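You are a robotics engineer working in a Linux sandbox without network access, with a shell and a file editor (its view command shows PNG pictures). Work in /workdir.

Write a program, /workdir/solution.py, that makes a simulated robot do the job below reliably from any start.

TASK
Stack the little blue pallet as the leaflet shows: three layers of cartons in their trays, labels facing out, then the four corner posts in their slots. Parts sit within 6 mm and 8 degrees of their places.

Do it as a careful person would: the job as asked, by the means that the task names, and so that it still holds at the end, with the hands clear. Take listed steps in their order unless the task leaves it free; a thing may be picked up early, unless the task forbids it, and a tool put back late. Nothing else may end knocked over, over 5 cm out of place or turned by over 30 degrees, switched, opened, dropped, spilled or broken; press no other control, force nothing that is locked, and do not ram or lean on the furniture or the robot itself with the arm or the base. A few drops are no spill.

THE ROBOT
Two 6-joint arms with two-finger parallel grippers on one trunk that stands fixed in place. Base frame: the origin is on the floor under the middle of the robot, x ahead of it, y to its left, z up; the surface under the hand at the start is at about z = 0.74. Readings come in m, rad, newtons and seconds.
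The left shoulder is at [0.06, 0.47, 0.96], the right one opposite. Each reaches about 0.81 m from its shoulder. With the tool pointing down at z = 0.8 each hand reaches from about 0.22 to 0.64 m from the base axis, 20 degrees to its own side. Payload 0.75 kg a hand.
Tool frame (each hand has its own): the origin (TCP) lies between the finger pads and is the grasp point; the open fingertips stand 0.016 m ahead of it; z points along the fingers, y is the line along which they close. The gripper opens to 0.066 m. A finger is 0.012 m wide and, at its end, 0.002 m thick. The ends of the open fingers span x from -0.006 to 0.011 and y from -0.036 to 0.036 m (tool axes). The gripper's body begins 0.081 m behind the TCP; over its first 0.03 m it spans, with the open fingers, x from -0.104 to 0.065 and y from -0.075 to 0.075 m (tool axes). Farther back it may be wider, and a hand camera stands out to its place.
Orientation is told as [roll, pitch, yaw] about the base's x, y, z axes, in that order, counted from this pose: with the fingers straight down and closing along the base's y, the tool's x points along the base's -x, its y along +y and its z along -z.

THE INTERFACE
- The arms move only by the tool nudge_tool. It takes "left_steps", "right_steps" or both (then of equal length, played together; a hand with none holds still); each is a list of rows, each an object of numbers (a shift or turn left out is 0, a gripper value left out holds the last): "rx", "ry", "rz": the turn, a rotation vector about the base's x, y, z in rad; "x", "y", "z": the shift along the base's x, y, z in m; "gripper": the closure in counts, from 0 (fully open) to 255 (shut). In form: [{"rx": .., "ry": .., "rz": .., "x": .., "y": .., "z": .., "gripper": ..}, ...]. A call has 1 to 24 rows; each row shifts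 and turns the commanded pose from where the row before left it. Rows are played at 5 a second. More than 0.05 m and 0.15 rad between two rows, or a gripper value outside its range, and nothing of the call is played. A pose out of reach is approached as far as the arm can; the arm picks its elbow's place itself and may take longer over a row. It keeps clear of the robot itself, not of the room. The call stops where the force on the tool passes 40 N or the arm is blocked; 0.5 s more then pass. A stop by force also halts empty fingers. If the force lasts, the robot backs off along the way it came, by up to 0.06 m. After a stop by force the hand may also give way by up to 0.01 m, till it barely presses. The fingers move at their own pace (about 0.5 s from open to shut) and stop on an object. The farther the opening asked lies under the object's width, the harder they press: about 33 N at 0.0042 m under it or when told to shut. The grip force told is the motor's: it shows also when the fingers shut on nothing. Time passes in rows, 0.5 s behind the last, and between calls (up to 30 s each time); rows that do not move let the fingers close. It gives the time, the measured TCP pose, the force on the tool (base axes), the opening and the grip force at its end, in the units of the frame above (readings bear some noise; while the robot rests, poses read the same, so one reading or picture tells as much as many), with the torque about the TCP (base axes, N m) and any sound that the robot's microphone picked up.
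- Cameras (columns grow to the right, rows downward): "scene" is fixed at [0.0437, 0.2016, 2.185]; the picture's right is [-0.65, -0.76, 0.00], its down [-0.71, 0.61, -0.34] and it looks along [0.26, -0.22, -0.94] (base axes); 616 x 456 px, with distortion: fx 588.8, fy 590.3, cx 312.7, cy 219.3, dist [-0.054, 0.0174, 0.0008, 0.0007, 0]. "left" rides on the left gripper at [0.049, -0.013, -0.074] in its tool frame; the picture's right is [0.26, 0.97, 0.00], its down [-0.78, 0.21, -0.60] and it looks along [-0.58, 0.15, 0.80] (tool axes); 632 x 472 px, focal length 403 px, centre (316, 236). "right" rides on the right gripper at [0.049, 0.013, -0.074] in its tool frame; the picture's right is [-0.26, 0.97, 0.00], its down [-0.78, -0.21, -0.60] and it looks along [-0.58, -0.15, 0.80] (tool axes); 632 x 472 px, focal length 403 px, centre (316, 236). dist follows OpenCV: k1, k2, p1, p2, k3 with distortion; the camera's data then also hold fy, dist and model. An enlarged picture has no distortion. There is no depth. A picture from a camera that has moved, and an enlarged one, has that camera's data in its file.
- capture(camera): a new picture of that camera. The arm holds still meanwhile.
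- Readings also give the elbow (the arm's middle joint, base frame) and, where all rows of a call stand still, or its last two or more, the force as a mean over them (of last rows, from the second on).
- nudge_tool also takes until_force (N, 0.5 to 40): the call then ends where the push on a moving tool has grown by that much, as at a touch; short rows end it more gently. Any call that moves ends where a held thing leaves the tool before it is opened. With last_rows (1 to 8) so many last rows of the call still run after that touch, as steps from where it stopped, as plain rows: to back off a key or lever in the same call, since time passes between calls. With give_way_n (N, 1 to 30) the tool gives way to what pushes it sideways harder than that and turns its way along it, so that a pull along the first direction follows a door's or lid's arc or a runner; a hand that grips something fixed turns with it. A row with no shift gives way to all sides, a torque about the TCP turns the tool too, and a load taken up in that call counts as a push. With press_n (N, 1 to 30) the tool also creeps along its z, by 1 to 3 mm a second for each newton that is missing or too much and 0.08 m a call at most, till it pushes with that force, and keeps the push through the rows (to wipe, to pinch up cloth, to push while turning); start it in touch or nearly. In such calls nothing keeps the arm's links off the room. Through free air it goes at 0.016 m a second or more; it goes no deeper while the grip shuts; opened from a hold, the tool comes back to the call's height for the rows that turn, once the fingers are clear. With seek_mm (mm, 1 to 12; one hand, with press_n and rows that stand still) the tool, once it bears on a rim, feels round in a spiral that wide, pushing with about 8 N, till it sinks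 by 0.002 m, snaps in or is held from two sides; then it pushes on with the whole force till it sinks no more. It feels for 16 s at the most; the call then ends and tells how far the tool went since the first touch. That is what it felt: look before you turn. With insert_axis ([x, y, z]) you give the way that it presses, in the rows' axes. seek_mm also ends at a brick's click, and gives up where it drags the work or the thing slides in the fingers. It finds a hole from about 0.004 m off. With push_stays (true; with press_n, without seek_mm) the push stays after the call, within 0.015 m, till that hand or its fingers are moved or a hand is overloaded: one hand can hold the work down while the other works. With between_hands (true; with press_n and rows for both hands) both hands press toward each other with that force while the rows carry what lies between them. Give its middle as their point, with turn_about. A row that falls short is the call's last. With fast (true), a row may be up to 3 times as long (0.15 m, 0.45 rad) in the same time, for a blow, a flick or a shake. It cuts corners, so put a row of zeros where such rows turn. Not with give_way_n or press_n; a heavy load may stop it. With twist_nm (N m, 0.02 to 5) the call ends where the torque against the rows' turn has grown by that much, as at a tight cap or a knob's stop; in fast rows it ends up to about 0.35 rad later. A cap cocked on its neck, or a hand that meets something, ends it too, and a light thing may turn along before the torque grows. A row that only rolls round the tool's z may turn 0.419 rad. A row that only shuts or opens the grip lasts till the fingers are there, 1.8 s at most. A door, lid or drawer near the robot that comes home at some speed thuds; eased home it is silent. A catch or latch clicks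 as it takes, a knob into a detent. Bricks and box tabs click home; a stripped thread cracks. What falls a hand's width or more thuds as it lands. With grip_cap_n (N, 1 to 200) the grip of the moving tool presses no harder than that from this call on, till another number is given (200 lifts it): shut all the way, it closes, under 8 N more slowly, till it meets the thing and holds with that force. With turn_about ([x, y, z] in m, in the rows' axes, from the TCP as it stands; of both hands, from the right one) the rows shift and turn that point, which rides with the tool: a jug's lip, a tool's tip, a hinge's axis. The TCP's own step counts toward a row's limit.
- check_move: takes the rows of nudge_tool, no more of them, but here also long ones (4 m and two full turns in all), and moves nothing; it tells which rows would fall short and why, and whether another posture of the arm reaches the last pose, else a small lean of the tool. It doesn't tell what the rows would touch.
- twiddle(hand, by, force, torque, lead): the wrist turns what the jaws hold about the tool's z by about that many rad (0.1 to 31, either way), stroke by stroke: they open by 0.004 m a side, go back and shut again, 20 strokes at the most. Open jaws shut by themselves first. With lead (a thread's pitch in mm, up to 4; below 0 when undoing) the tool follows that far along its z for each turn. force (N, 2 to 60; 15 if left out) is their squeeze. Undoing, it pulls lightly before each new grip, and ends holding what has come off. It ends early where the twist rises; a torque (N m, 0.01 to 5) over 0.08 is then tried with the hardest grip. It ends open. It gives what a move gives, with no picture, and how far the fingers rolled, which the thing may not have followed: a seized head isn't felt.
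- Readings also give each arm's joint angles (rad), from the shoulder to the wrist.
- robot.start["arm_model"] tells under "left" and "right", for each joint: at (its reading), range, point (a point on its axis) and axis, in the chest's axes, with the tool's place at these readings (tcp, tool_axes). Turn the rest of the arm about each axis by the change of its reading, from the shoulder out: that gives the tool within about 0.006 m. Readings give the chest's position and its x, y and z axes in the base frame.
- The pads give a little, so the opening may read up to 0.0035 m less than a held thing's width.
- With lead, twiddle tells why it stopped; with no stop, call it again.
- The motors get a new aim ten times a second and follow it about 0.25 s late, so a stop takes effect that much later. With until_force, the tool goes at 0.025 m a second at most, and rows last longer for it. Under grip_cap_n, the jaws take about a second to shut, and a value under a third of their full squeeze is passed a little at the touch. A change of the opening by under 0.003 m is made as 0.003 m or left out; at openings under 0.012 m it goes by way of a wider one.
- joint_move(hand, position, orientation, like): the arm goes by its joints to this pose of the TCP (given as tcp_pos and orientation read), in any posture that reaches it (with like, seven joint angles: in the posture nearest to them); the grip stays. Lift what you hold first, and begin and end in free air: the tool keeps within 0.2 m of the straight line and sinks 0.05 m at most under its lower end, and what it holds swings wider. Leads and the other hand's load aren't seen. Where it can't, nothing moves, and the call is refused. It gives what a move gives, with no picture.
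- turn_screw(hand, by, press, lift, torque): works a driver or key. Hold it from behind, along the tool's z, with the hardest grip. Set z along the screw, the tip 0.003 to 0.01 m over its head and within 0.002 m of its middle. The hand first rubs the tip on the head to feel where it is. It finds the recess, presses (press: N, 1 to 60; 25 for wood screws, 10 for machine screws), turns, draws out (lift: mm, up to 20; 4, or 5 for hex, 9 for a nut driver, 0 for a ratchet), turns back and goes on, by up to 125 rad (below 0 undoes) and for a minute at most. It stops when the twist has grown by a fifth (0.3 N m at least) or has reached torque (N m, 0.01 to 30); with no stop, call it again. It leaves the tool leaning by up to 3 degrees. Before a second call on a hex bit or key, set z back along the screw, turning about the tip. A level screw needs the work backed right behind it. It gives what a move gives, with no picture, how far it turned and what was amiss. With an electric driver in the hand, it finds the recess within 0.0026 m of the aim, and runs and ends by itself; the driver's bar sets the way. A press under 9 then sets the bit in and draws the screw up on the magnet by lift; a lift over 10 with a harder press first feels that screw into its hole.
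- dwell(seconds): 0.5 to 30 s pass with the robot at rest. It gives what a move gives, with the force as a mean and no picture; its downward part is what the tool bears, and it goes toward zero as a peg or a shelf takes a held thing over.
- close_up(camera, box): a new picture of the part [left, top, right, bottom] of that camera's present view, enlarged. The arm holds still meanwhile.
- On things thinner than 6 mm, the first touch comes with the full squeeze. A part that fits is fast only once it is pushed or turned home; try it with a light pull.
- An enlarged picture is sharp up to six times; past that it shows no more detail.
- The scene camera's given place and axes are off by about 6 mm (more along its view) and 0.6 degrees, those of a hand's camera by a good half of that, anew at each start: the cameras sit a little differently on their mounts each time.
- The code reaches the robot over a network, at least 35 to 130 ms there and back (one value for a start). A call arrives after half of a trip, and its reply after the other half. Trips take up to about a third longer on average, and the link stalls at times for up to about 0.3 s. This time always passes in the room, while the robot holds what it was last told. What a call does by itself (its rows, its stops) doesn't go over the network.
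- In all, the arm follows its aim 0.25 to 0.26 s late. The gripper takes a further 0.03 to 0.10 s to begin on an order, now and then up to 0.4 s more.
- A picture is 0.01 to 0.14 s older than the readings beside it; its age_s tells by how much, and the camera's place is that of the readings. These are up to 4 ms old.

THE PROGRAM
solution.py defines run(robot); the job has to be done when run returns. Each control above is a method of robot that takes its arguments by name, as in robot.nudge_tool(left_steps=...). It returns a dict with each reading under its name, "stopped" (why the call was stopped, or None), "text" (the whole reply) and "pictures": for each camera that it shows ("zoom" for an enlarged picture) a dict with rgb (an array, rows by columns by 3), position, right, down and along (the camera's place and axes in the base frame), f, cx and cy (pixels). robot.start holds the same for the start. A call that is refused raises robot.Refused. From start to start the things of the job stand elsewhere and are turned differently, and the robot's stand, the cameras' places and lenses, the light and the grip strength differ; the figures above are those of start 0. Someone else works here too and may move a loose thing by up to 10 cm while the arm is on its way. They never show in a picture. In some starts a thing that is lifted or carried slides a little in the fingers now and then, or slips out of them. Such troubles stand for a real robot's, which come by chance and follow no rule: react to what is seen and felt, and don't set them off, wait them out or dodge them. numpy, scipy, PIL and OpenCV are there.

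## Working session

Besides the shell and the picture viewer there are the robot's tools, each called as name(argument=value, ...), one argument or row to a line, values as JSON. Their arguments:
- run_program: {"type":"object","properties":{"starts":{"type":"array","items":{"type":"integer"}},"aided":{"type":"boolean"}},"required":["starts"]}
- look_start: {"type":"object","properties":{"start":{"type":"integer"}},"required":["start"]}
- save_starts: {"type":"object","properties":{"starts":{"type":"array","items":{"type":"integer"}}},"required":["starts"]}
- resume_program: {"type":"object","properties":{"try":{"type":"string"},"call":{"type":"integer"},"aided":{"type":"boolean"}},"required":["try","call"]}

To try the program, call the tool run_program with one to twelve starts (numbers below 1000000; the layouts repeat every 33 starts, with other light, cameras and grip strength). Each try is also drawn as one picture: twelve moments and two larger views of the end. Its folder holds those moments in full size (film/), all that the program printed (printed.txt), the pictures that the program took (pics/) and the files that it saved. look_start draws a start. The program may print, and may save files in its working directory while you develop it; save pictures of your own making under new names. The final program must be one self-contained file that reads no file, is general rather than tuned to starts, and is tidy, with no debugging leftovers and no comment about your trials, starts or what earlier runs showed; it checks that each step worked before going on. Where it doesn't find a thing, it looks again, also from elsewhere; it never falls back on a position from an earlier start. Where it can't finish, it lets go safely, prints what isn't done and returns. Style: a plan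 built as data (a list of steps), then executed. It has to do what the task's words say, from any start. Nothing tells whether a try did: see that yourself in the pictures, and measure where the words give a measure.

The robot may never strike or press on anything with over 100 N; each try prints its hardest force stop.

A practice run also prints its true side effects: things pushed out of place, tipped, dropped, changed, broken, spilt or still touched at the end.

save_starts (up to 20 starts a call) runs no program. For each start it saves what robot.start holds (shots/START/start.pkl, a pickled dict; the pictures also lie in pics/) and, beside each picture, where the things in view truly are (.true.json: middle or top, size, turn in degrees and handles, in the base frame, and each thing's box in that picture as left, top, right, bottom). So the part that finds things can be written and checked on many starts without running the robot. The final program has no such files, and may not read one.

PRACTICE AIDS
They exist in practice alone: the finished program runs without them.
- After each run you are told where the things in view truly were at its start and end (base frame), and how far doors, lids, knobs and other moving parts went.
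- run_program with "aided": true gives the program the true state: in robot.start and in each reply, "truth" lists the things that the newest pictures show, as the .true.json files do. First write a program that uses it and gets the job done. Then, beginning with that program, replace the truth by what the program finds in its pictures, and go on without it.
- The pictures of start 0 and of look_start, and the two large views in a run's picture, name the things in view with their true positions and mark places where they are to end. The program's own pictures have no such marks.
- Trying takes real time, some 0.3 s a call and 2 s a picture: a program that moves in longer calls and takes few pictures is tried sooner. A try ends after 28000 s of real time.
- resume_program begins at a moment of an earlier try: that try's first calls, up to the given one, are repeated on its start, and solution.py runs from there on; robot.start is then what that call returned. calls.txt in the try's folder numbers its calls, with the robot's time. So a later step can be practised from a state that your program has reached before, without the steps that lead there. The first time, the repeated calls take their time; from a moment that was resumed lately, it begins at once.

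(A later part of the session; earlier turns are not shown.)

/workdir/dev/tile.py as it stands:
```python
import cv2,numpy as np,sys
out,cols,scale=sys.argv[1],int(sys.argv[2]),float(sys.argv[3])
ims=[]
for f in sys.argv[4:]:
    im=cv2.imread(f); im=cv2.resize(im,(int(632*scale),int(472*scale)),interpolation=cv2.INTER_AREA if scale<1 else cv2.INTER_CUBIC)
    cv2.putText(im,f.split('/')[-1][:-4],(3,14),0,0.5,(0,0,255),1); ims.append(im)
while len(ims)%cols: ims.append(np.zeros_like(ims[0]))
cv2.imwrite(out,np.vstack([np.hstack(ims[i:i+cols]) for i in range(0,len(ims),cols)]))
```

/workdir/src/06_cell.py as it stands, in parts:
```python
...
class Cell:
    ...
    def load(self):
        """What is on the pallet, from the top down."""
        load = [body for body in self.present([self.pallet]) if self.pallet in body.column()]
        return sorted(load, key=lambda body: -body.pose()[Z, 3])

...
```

View /workdir/tmp/f4632.png

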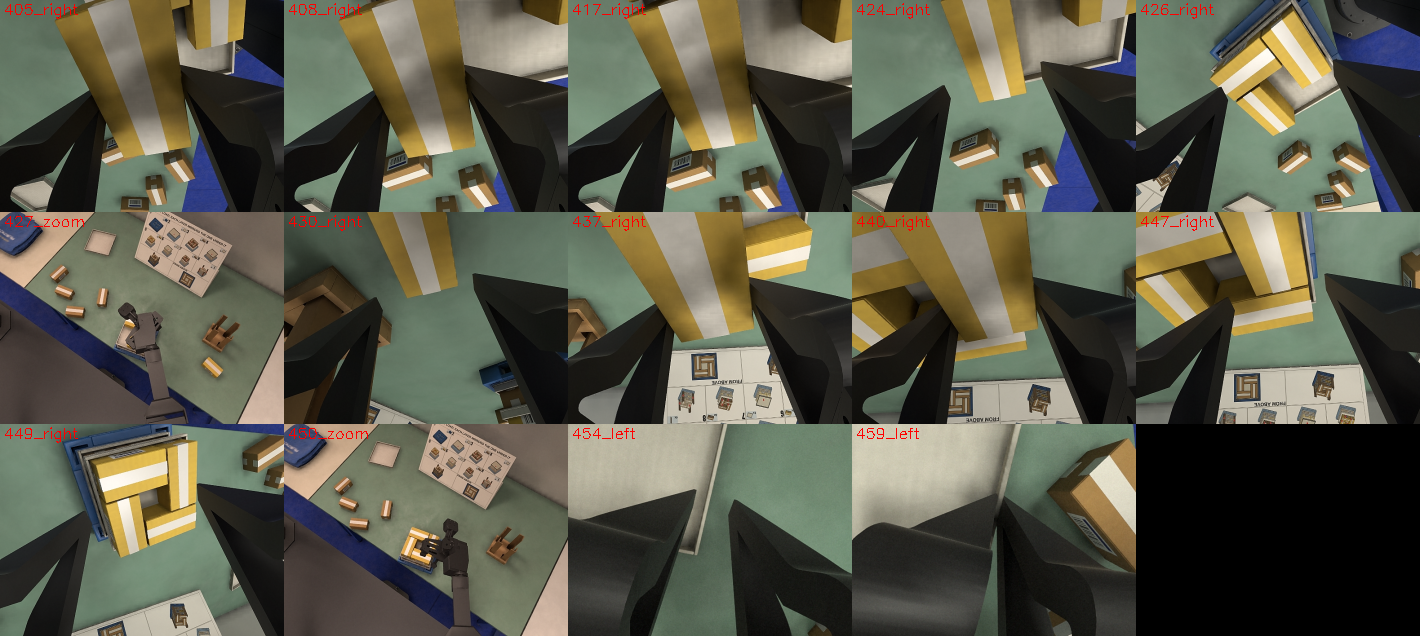

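View /workdir/tmp/ends.png

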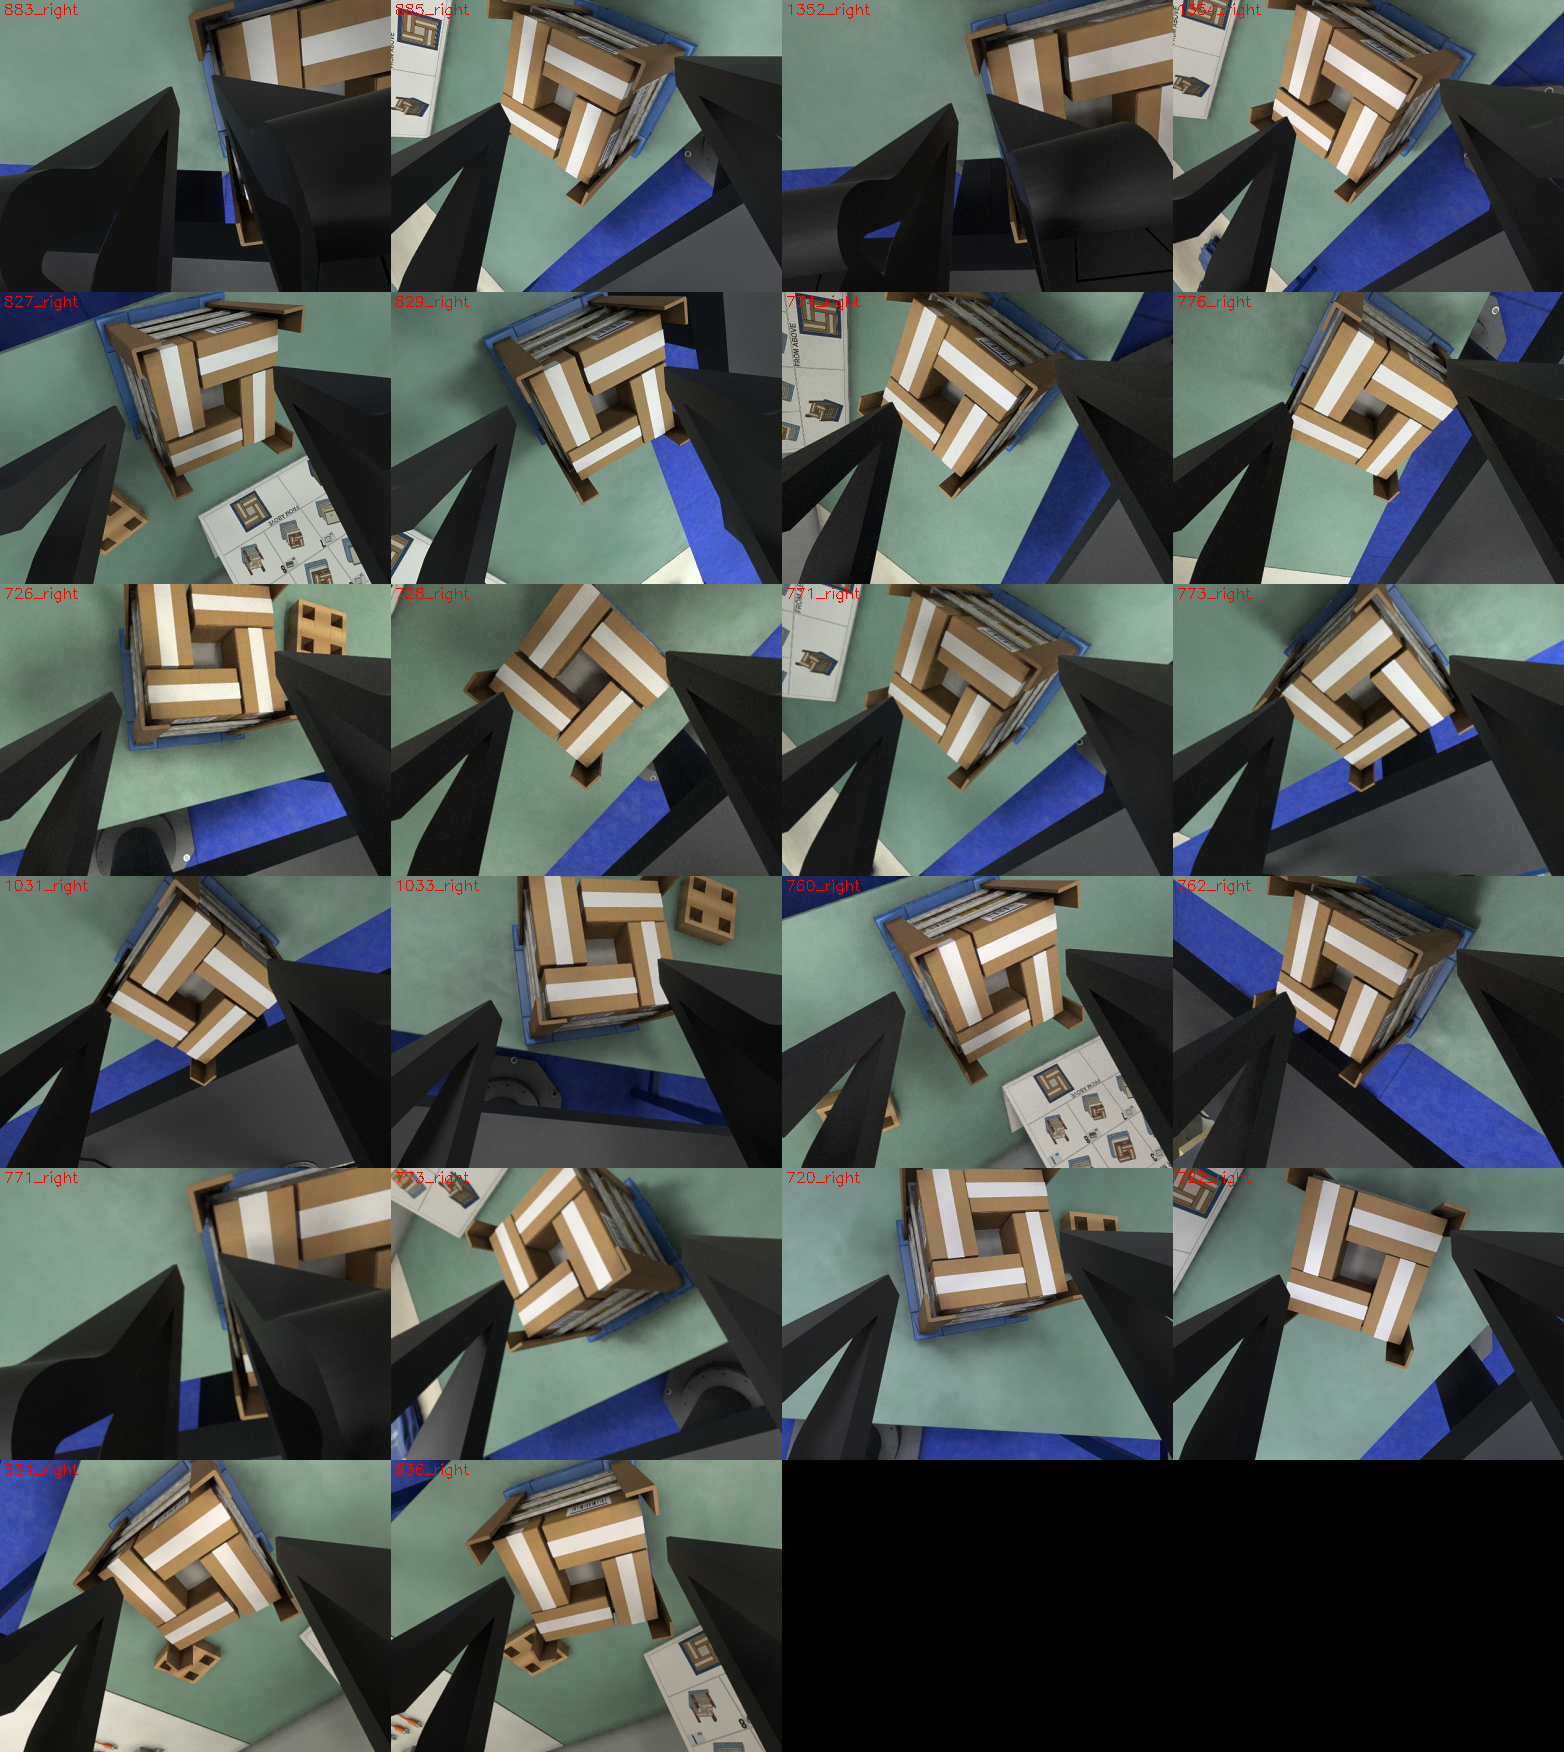

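```bash
cd /workdir; P=runs/036_start4632/pics; F=$(ls $P/*.png | awk -F/ '{n=$NF+0; if(n>=459 && n<=490) print}'); python dev/tile.py tmp/f4632.png 4 0.55 $F
cat > tmp/meas36.py <<'E'
import numpy as np
D={
4486:("0.385 -0.118 -76","c .337 -.105 .793 -75;c .398 -.067 .793 -166;c .374 -.165 .879 14;c .432 -.129 .879 104;c .348 -.15 .836 -76;c .352 -.082 .836 -166;c .421 -.084 .836 104;c .336 -.105 .879 -75;c .398 -.071 .879 -165;p .432 -.038 .834 14;p .464 -.164 .834 -76;p .306 -.07 .834 105"),
4494:("0.405 -0.13 -82","c .36 -.11 .793 -83;c .423 -.082 .793 -173;c .357 -.114 .879 -82;c .42 -.082 .879 -171;c .446 -.101 .836 97;c .378 -.092 .836 -172;c .449 -.146 .879 98;c .387 -.175 .879 8;p .479 -.185 .834 -82;p .46 -.057 .834 8;p .331 -.075 .834 98;p .35 -.203 .834 -172"),
4534:("0.385 -0.122 -97","c .414 -.079 .793 173;c .427 -.149 .879 83;c .357 -.162 .879 -7;c .432 -.103 .836 82;c .37 -.075 .836 173;c .412 -.081 .879 173;c .346 -.093 .879 -96;p .458 -.065 .834 -7;p .442 -.194 .834 -97;p .329 -.05 .834 83;p .313 -.178 .834 173"),
4562:("0.374 -0.101 -107","c .34 -.135 .879 -17;c .409 -.134 .879 73;c .339 -.067 .879 -107;c .408 -.065 .879 163;p .456 -.058 .834 -17;p .293 -.143 .834 163;p .331 -.019 .834 73;p .417 -.182 .834 -107"),
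4597:("0.418 -0.111 -94","c .459 -.14 .879 85;c .391 -.153 .879 -5;c .399 -.068 .836 175;c .374 -.131 .836 -94;c .445 -.069 .879 175;c .392 -.151 .793 -5;c .378 -.084 .793 -94;c .377 -.084 .879 -95;p .488 -.051 .834 -5;p .348 -.17 .834 175;p .359 -.042 .834 86;p .478 -.18 .834 -94"),
4669:("0.397 -0.123 -84","c .353 -.106 .793 -84;c .416 -.076 .793 -173;c .38 -.167 .879 6;c .445 -.138 .879 96;c .437 -.094 .836 96;c .357 -.15 .836 -84;c .369 -.083 .836 -174;c .415 -.076 .879 -173;c .378 -.169 .793 6;c .352 -.103 .879 -84;p .454 -.051 .834 6;p .34 -.195 .834 -173"),
4704:("0.356 -0.086 -73","c .307 -.077 .793 -73;c .346 -.136 .879 17;c .402 -.096 .879 108;c .324 -.052 .836 -162;c .306 -.079 .879 -72;c .363 -.037 .879 -162;p .4 -.005 .834 17;p .313 -.167 .834 -163;p .276 -.043 .834 107;p .437 -.129 .834 -73"),
4740:("0.403 -0.121 92","c .448 -.143 .879 92;c .382 -.164 .879 2;c .379 -.079 .836 -178;c .425 -.077 .879 -178;c .359 -.098 .879 -88;p .467 -.053 .834 2;p .469 -.184 .834 -88;p .337 -.057 .834 92;p .34 -.187 .834 -178"),
4774:("0.41 -0.145 -94","c .437 -.103 .793 176;c .385 -.186 .793 -4;c .383 -.187 .879 -4;c .368 -.119 .793 -94;c .391 -.102 .836 176;c .365 -.166 .836 -94;c .454 -.124 .836 86;c .435 -.103 .879 176;c .451 -.17 .879 86;c .367 -.119 .879 -94;p .479 -.084 .834 -3;p .341 -.206 .834 177"),
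4809:("0.466 -0.182 108","c .456 -.23 .793 18;c .457 -.231 .879 19;c .514 -.191 .879 108;c .43 -.217 .836 -72;c .431 -.148 .836 -162;c .418 -.176 .879 -72;c .473 -.137 .879 -162;c .417 -.174 .793 -71;p .507 -.1 .834 18;p .547 -.223 .834 -72;p .384 -.141 .834 108;p .425 -.264 .834 -162"),
4844:("0.417 -0.126 -19","c .452 -.16 .793 71;c .382 -.16 .879 -18;c .385 -.089 .879 -109;c .425 -.175 .836 -18;c .368 -.135 .836 -109;c .453 -.091 .879 161;c .45 -.162 .879 71;c .381 -.159 .793 -19;p .457 -.208 .834 -109;p .5 -.085 .834 -19;p .377 -.043 .834 71;p .335 -.167 .834 161")}
for s,(p,items) in D.items():
    px,py,pa=map(float,p.split()); out=[]
    for it in items.split(';'):
        k,*v=it.split(); x,y,z,a=map(float,v)
        d=(a-pa+45)%90-45; t=np.radians(a-d); o=np.array([x-px,y-py])*1000
        out.append(f"{k}{int(z*1000)}({o@[np.cos(t),np.sin(t)]:.0f},{o@[-np.sin(t),np.cos(t)]:.0f},{d:.0f})")
    print(s,' '.join(out))
E
python tmp/meas36.py; grep -n "PINWHEEL\|CARTON_\|SLOT" src/0[12]*.py | head
```

```text
4486 c793(-24,-43,1) c793(-25,-46,0) c879(-22,-43,0) c879(-22,-43,0) c836(22,-44,0) c836(23,-43,0) c836(24,-43,0) c879(-24,-44,1) c879(-24,-42,1) p834(65,66,0) p834(64,66,0) p834(66,65,1)
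4494 c793(-26,-42,-1) c793(-25,-45,-1) c879(-23,-45,0) c879(-22,-45,1) c836(23,-45,-1) c836(21,-41,0) c879(-22,-41,0) c879(-24,-42,0) p834(65,66,0) p834(65,65,0) p834(65,66,0) p834(65,65,0)
4534 c793(-24,-46,0) c879(-22,-45,0) c879(-23,-43,0) c836(25,-44,-1) c836(21,-45,0) c879(-22,-44,0) c879(-24,-42,1) p834(66,65,0) p834(65,65,0) p834(65,64,0) p834(65,64,0)
4562 c879(-23,-42,0) c879(-21,-43,0) c879(-22,-43,0) c879(-22,-44,0) p834(66,65,0) p834(65,64,0) p834(66,65,0) p834(65,65,0)
4597 c879(-26,-43,-1) c879(-24,-44,-1) c836(22,-42,-1) c836(23,-42,0) c879(-24,-44,-1) c793(-23,-42,-1) c793(-24,-42,0) c879(-24,-43,-1) p834(66,65,-1) p834(66,64,-1) p834(65,64,0) p834(65,65,0)
4669 c793(-22,-42,0) c793(-24,-45,1) c879(-22,-42,0) c879(-20,-46,0) c836(25,-43,0) c836(23,-43,0) c836(24,-43,0) c879(-23,-45,1) c793(-24,-44,0) c879(-25,-43,0) p834(64,66,0) p834(64,66,1)
4704 c793(-23,-44,0) c879(-24,-45,0) c879(-23,-41,1) c836(21,-42,1) c879(-21,-46,1) c879(-21,-45,1) p834(66,65,0) p834(65,65,0) p834(65,64,0) p834(65,65,0)
4740 c879(-24,-44,0) c879(-22,-42,0) c836(23,-43,0) c879(-24,-43,0) c879(-25,-43,0) p834(66,66,0) p834(65,64,0) p834(66,64,0) p834(65,64,0)
4774 c793(-24,-44,0) c793(-22,-43,0) c879(-24,-44,0) c793(-23,-44,0) c836(22,-42,0) c836(24,-43,0) c836(24,-42,0) c879(-22,-44,0) c879(-22,-43,0) c879(-23,-45,0) p834(65,66,1) p834(65,66,1)
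4809 c793(-24,-43,0) c879(-24,-44,1) c879(-23,-43,0) c836(22,-45,0) c836(23,-43,0) c879(-21,-44,0) c879(-21,-41,0) c793(-23,-44,1) p834(64,65,0) p834(64,64,0) p834(64,65,0) p834(64,65,0)
4844 c793(-21,-44,0) c879(-22,-44,1) c879(-25,-42,0) c836(24,-44,1) c836(24,-43,0) c879(-23,-45,0) c879(-23,-43,0) c793(-23,-43,0) p834(65,65,0) p834(65,66,0) p834(65,65,0) p834(64,65,0)
src/02_shapes.py:8:DECK, TRAY_FLOOR, CARTON_HEIGHT, POST_LENGTH, SLOT_FLOOR, RACK_FLOOR = 30.0, 3.0, 40.0, 170.0, 8.0, 6.0
src/02_shapes.py:71:    shape.box((-41.9, -21.55, 0.1), (41.9, 21.55, CARTON_HEIGHT - 0.1), colour)
src/02_shapes.py:72:    for face, tab in ((0, 12), (CARTON_HEIGHT, CARTON_HEIGHT - 12)):
src/02_shapes.py:74:    shape.probe("white", grid((8, 18, 28, 38), (-3, 3), (CARTON_HEIGHT,)), copies=2)
src/02_shapes.py:76:        shape.probe(colour, grid((8, 18, 28, 38), (side,), (CARTON_HEIGHT,)), copies=2)
src/02_shapes.py:113:    shape.box((-77, -77, 0), (77, 77, SLOT_FLOOR + POST_LENGTH), "wood")
```

View /workdir/tmp/f4632.png

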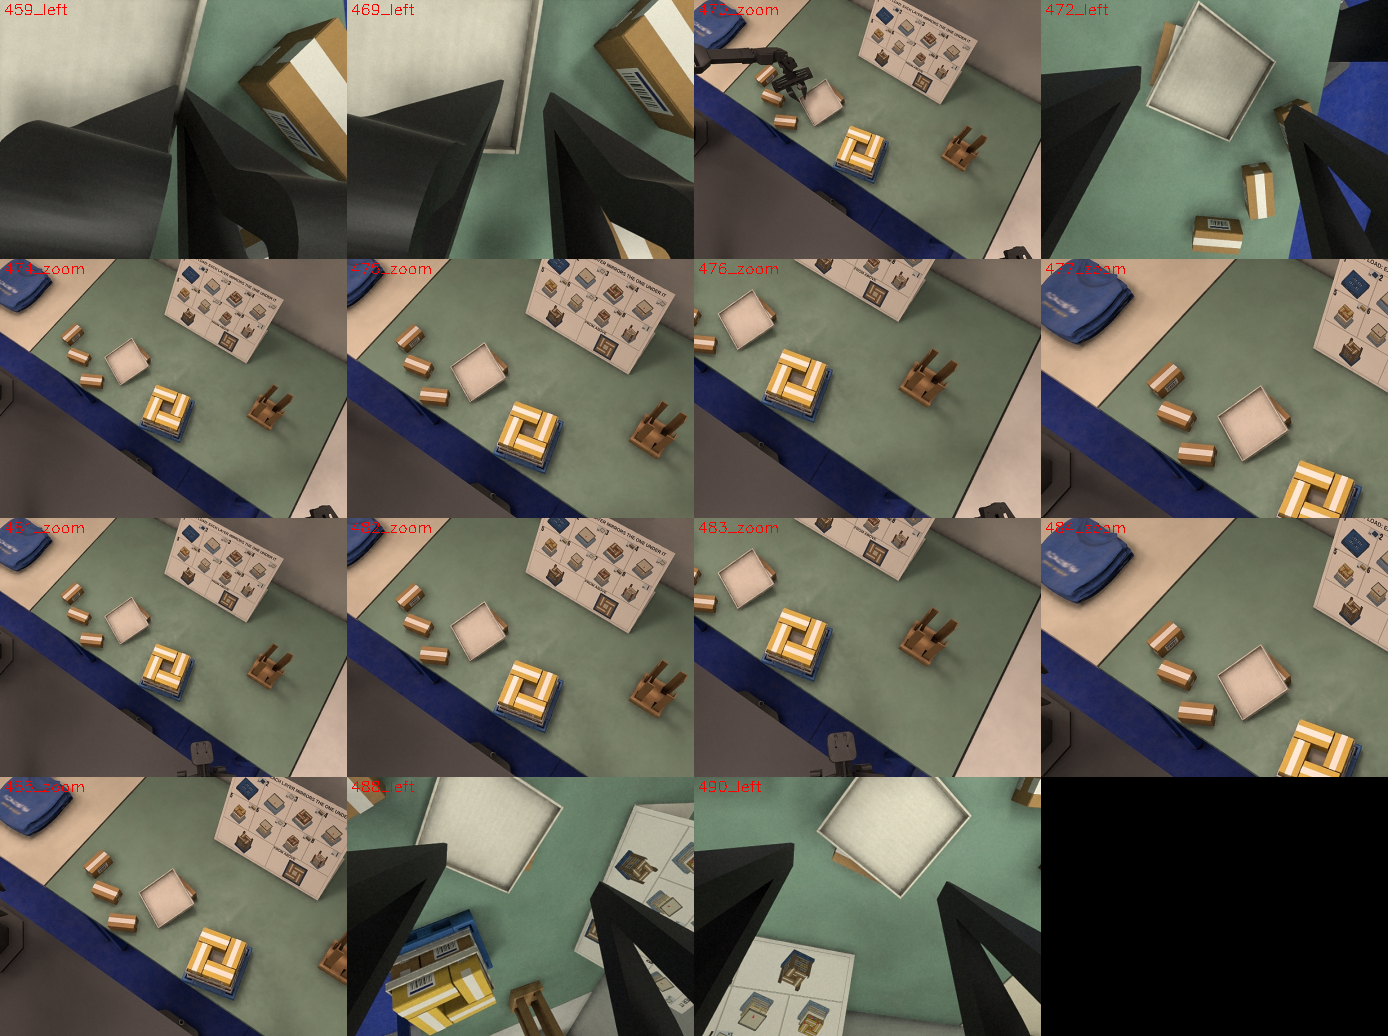

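```bash
cd /workdir; python - <<'E'
import cv2,json,numpy as np
P='runs/036_start4632/pics/'
ims=[]
for n in ['427_zoom','450_zoom','470_zoom','474_zoom']:
    im=cv2.imread(P+n+'.png'); c=json.load(open(P+n+'.json'))
    for p,col in (((0.471,0.148,0.78),(0,0,255)),((0.534,0.12,0.78),(255,0,0))):
        d=np.array(p)-c['position']; z=d@c['along']
        u=c['cx']+c['f']*(d@c['right'])/z; v=c['cy']+c.get('fy',c['f'])*(d@c['down'])/z
        cv2.circle(im,(int(u),int(v)),4,col,-1)
    im=cv2.resize(im,(760,563)); cv2.putText(im,n,(3,16),0,0.6,(0,0,255),1); ims.append(im)
cv2.imwrite('tmp/g4632.png',np.vstack([np.hstack(ims[:2]),np.hstack(ims[2:])]))
for n in ['454_left','459_left','469_left']:
    print(n,json.load(open(P+n+'.json'))['position'])
E
for s in 4494 4704 4486; do echo $s; ls runs/036_start$s/pics/*zoom.png | xargs -n1 basename | sed 's/_zoom.png//' | sort -n | tr '\n' ' '; echo; done
```

```text
454_left [0.6824, 0.3862, 0.9099]
459_left [0.4401, 0.1772, 0.8989]
469_left [0.4554, 0.1982, 0.9141]
4494
007 008 010 011 044 062 079 099 121 151 173 201 222 240 263 279 311 335 360 376 400 416 434 452 466 490 511 537 553 556 584 598 601 629 645 648 677 692 725 729 730 731 732 735 736 737 738 739 770 792 808 826 840 855 877 893 909 925 941 958 980 999 1020 1043 1068 1094 1119 1144 1168 1194 1220 1243 1272 1297 1327 
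4704
006 007 009 010 042 063 083 102 121 137 155 178 211 241 266 288 311 331 360 376 392 416 438 460 481 506 530 559 573 602 620 648 664 690 705 732 754 770 773 796 826 872 901 994 1007 
4486
006 007 009 010 043 060 076 092 113 144 176 181 182 183 184 188 189 190 191 192 222 248 278 302 328 344 368 385 409 412 434 455 478 499 514 541 560 583 602 605 628 649 676 693 720 747 805 821 844 863 
```

View /workdir/tmp/g4632.png

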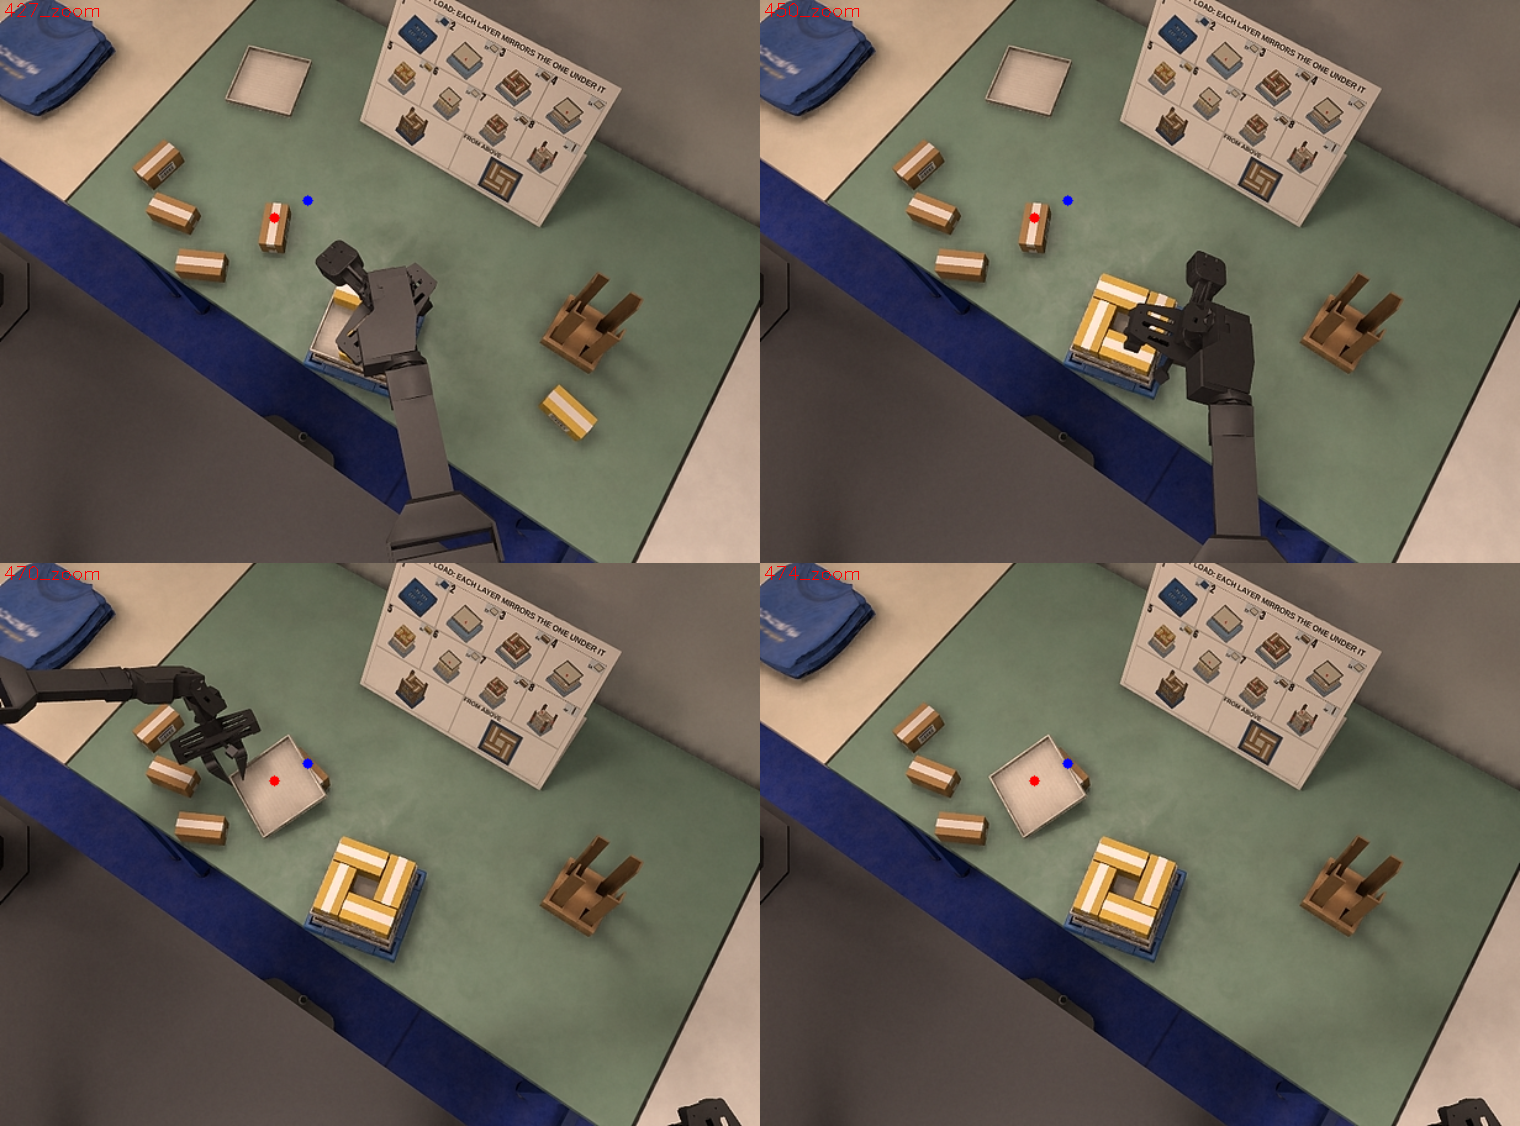

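View /workdir/runs/036_start4494/film.png

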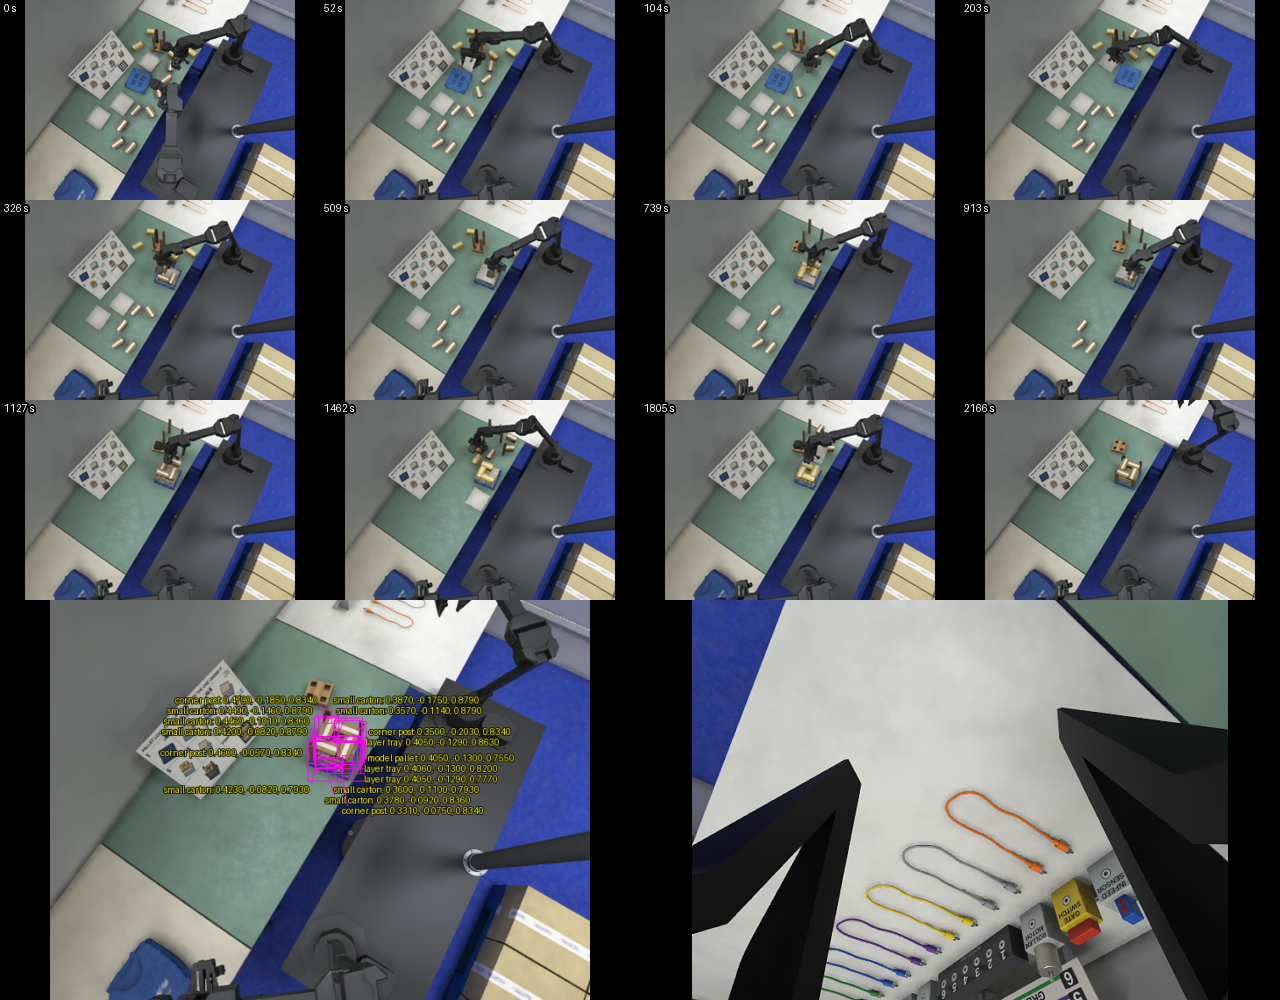

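```bash
cd /workdir; diff -r tmp/src_v12 src | head -150; grep -n "lost\|\.seen\|missing" solution.py | head -60
```

```text
diff -r tmp/src_v12/04_vision.py src/04_vision.py
231,232c231,233
<     def detect(self, kind, area=MAT, least=0.68):
<         """Rough poses of everything on the table that has the colours of this kind, best first."""
---
>     def detect(self, kind, area=MAT, least=0.68, bare=False):
>         """Rough poses of everything on the table that has the colours of this kind, best first.
>         A bare rack need not show its posts."""
233a235
>         probes = [probe for probe in shape.probes if not (bare and probe[0] == "card")]
246,247c248,249
<             poses = poses[self.probe_scores(shape.probes[:1] + shape.probes[-1:], poses) > 0.3]
<             found += [pair for pair in zip(self.probe_scores(shape.probes, poses), poses) if pair[0] > least]
---
>             poses = poses[self.probe_scores(probes[:1] + probes[-1:], poses) > 0.3]
>             found += [pair for pair in zip(self.probe_scores(probes, poses), poses) if pair[0] > least]
diff -r tmp/src_v12/06_cell.py src/06_cell.py
123c123,124
<         return [guess for guess in view.detect(kind, area, least)
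---
>         bare = kind == "rack" and sum(body.parent is self.rack for body in self.bodies) < 4
>         return [guess for guess in view.detect(kind, area, least, bare)
diff -r tmp/src_v12/07_planner.py src/07_planner.py
73a74,77
> def fine_grasps(body):
>     return [grasp for grasp in HANDLING[body.kind].grasps if not grasp.rough]
> 
> 
108c112
<         self.cell, self.builder = cell, cell.arms["right"]
---
>         self.cell, self.builder, self.farthest = cell, cell.arms["right"], 0.5
146c150
<         grasps = [grasp for grasp in HANDLING[body.kind].grasps if rough or not grasp.rough]
---
>         grasps = HANDLING[body.kind].grasps if rough else fine_grasps(body)
153c157
<         haul = 12 * apart(body.pose(), self.cell.pallet.pose())
---
>         haul, slack = 12 * apart(body.pose(), self.cell.pallet.pose()), self.slack_needed(body, targets)
155c159
<             costs = self.costs(self.builder, body, target, [grasp for _, grasp in pick_ups])
---
>             costs = self.costs(self.builder, body, target, [grasp for _, grasp in pick_ups], slack=slack)
202c206
<             fine = [grasp for grasp in HANDLING[body.kind].grasps if not grasp.rough]
---
>             fine = fine_grasps(body)
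215a220,224
>     def slack_needed(self, body, targets):
>         """The builder may stretch a little farther for targets that it cannot reach otherwise."""
>         easy = any(np.isfinite(self.costs(self.builder, body, target, fine_grasps(body))).any() for target in targets)
>         return 0.0 if easy else 0.006
> 
218c227,228
<         return np.min([self.costs(self.builder, body, target, grasps) for target in targets] or [0], 0)
---
>         slack = self.slack_needed(body, targets)
>         return np.min([self.costs(self.builder, body, target, grasps, slack=slack) for target in targets] or [0], 0)
315c325,326
<                     options.append((cost + 30 * max(0, radius - 0.475) + 150 * max(0, radius - 0.5), near, way))
---
>                     cost += 30 * max(0, radius - 0.475) + 150 * max(0, radius - self.farthest)
>                     options.append((cost, near, way))
325c336
<     def stroke(self, body, goal):
---
>     def stroke(self, body, goal, flattest=35):
338c349
<         angles = grid(np.arange(0, 36, 5), (0, -10, 10, -20, 20, -30, 30, -45, 45)) * DEG
---
>         angles = grid(np.arange(0, flattest + 1, 5), (0, -10, 10, -20, 20, -30, 30, -45, 45)) * DEG
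372c383,384
<         return first(self.stroke(carton, goal) for _, goal in sorted(options, key=lambda option: option[0]))
---
>         options.sort(key=lambda option: option[0])
>         return first(self.stroke(carton, goal, flattest) for flattest in (35, 50) for _, goal in options)
diff -r tmp/src_v12/09_job.py src/09_job.py
8c8
< ATTEMPTS, SEARCHES, TIME_ALLOWED = 8, 4, 4000
---
> ATTEMPTS, SEARCHES, TIME_ALLOWED, CLOSE_BY = 8, 4, 4000, 0.46
89a90,93
>         corners = [cell.pallet.pose() @ slot.pose for slot in self.slots if slot.kind == "post"]
>         if planner.farthest > CLOSE_BY and any(planner.slack_needed(cell.bodies[-1], [corner]) for corner in corners):
>             planner.farthest = CLOSE_BY
>             raise Setback("a corner of the pallet is hard to reach")
495:        self.lost, self.strayed, self.searches, self.misses = False, False, 0, 0
799:        """Two numbers for a carton: the first is positive if the label shows on its +y side or is missing from
1124:            body.lost = True
1130:        return [body for body in self.bodies if body not in without and not any(b.lost for b in body.column())]
1132:    def missing(self):
1133:        return [body for body in self.bodies if body.lost]
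1163:        body.lost, body.strayed, body.colour, body.label = True, True, 0.0, 0.0
1169:        """What the arms must keep clear of. What is lost from sight may still be where it last was."""
1186:        body.lost, body.misses = False, 0
1274:        """Looks for whatever is lost."""
1276:            lost = [body for body in self.missing() if body.kind == kind]
1278:            for guess in self.guesses(view, kind, MAT, least=least) if lost else []:
1279:                body = min(lost, key=lambda b: apart(b.pose(), guess), default=None)
1281:                    lost.remove(body)
1284:        """Tries a rough pose for a lost body and keeps it if the edges agree."""
1288:        body.lost = False
1296:            body.lost = True
1300:        return not body.lost
1320:        return found and not body.lost
1434:            if not self.missing():
1438:        """Looks over the whole mat with the hands' cameras for as long as something is lost."""
1441:            if self.missing() and self.face(arm, np.array([x, y, TABLE]), distance):
1466:            body.lost, body.upside = False, 0.0
1467:            if not any(self.inspect(arm, body, distance) for distance in (0.22, 0.3) if not body.lost):
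1471:        """Looks for what is lost: near its last place, from above, in any attitude, and then all over."""
1472:        for body in self.missing():
1474:            if body.lost and body.strayed and self.face(arm, np.r_[body.centre()[:2], TABLE + 0.02], 0.33):
1476:        if self.missing():
1478:        for body in self.missing():
1479:            if body.lost and body.strayed and body.kind in STANCES:
1483:            body.searches = (body.searches + 1) * body.lost
1498:        """Looks at the stack aslant until the pallet and the top layer have been seen; what never shows is lost."""
1513:            if carton.is_read() or carton.lost:
1992:            if base.lost or apart(body.pose(), before) > 0.01:
2271:        if cell.pallet.lost or len(self.calibrated) < len(cell.arms):
2276:        if any(not body.searches for body in self.cell.missing()):
2278:        if self.cell.pallet.lost:
2349:                if all(body.searches >= SEARCHES for body in cell.missing()):
2356:                if not cell.read_label(move.body) and not move.body.lost:
2365:        if body.lost:
```

```bash
cd /workdir; grep -n "^def \|^class \|    def " solution.py | sed -n '95,220p'
```

```text
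737:    def classify(self, mat):
748:    def vacancy(self, shape, pose, others):
756:    def probe_scores(self, probes, poses):
766:    def detect(self, kind, area=MAT, least=0.68, bare=False):
791:    def colour_evidence(self, kind, pose, scene):
798:    def label_evidence(self, pose, scene):
806:        def yellowness(along, up):
832:def evidence(view, kind, scene, points):
852:def rough_poses(views, kind, scene, last):
879:def vagueness(kind):
885:def traced_pose(views, kind, scene, roughs):
891:    def agreement(pose):
921:class Arm(Node):
927:    def __init__(self, belief, robot, hand):
938:    def joints(self):
941:    def frames(self, joints):
944:    def pose(self):
947:    def own_twists(self):
951:    def correct(self, step):
954:    def solve(self, tools, reach=REACH):
959:    def reach(self, *tools):
966:    def balls(self, joints, opening, load=None):
975:    def load(self):
978:    def read(self, reply):
983:    def lag(self, reading, direction):
991:    def play(self, aims, opening=None):
1011:    def grip(self, opening):
1014:    def follow(self, waypoints, pace=BRISK, opening=None, free=True):
1038:    def anchor(self):
1050:    def glide(self, tools, pace=CAREFUL, opening=None, free=True):
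1058:    def rise(self, height):
1063:    def miss(self, tool, points):
1066:    def settle(self, tool, tolerance, points=FINGERTIP[None], tries=4):
1074:    def photograph(self):
1096:def post_seat(corner, inset, floor):
1100:def around(body, radius=0.14):
1104:def slanted_sides(arm, pose):
1113:class Cell:
1116:    def __init__(self, robot):
1129:    def present(self, without=()):
1132:    def missing(self):
1135:    def astray(self):
1140:    def load(self):
1145:    def bears(self, body):
1148:    def top_layer(self):
1153:    def buried(self, body):
1157:    def lose(self, body):
1165:    def scene(self, without=()):
1168:    def obstacles(self, without=(), extra=()):
1175:    def match(self, view, body, guess=None, max_reach=60):
1179:    def accept(self, view, body, match):
1188:    def vacancy(self, view, body, pose):
1191:    def measure(self, view, body, guess=None, max_reach=60, least_share=0.55, least_length=0.04, least_support=0.2):
1203:    def guesses(self, view, kind, area, ignored=(), least=0.68):
1213:    def reconsider(self, view, body, **demands):
1224:    def confirm(self, view, body):
1234:    def review(self, view):
1244:    def remeasure(self, view, done=()):
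1258:    def read(self, view, body):
1269:    def study(self, view, done=()):
1273:    def discover(self, view):
1283:    def adopt(self, view, body, guess):
1302:    def overhead_view(self, area):
1315:    def look(self, arm, body=None):
1324:    def clearance(self, arm, joints, obstacles):
1327:    def ways_up(self, arm, end, obstacles, wanted):
1339:    def route(self, arm, goal):
1355:    def disengage(self, arm, berth=0.0):
1371:    def travel(self, arm, goal, opening=None):
1381:    def park(self, arm, posture=PARKED):
1386:    def park_both(self, posture=PARKED):
1390:    def viewpoint(self, arm, point, distance, sides, subject):
1408:    def face(self, arm, point, distance, sides=None, subject=None):
1417:    def inspect(self, arm, body, distance=0.24, sides=None):
1420:    def nearer_arm(self, body):
1425:    def glance(self):
1428:    def survey_from_above(self):
1437:    def sweep(self):
1444:    def track_down(self, body):
1448:        def use(view):
1470:    def search(self):
1485:    def calibrate(self, arm):
1497:    def survey_stack(self, arm):
1511:    def read_label(self, carton):
1531:def finger_room(kind, tool, opening):
1538:def carton_grasps():
1559:def tray_grasps():
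1569:def post_grasps():
1573:    def leaning(point, tilt, blind):
1592:def fine_grasps(body):
1596:def present_grasp(body):
1601:def suits(grasp, stance):
1607:def in_reach(arm, body, spots, grasps):
1614:def lane(pose, hands, distances):
1620:def tray_risk(body, target, grasp):
1626:class Planner:
1629:    def __init__(self, cell):
1633:    def costs(self, arm, body, pose, grasps, extra=(), slack=0.0):
1653:    def trying(self, move):
1662:    def allows(self, arm, body, pose, grasp, slack=0.005):
1666:    def pick_ups(self, arm, body, rough):
1672:    def direct(self, body, targets):
1682:    def reserved(self):
1686:    def free_spots(self, body, stance, keep_clear):
1701:    def stop_over(self, body, targets=(), keep_clear=()):
1713:    def moves_to(self, arm, body, pick_ups, stance, targets, keep_clear, breadth):
1738:    def slack_needed(self, body, targets):
1743:    def arrivals(self, body, targets, grasps):
1748:    def righting(self, body):
1751:        def rank(move):
1765:    def outlook(self, body, targets, rank):
1773:        def onward(spot):
1782:    def within_grasp(self, body):
1785:    def meeting_place(self, body, targets):
1794:    def make_room(self, body, targets):
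1804:    def clearing(self, body, places):
1813:    def footprint_gaps(self, shape, way, bodies):
1819:    def blockers(self, way):
1827:    def choose_way(self):
1854:    def stroke(self, body, goal, flattest=35):
1884:    def draw_in(self, carton):
1905:def cheapest(moves):
1910:def first(options):
1914:def first_move(moves):
1935:def foot(body):
1941:def pinch(body):
```

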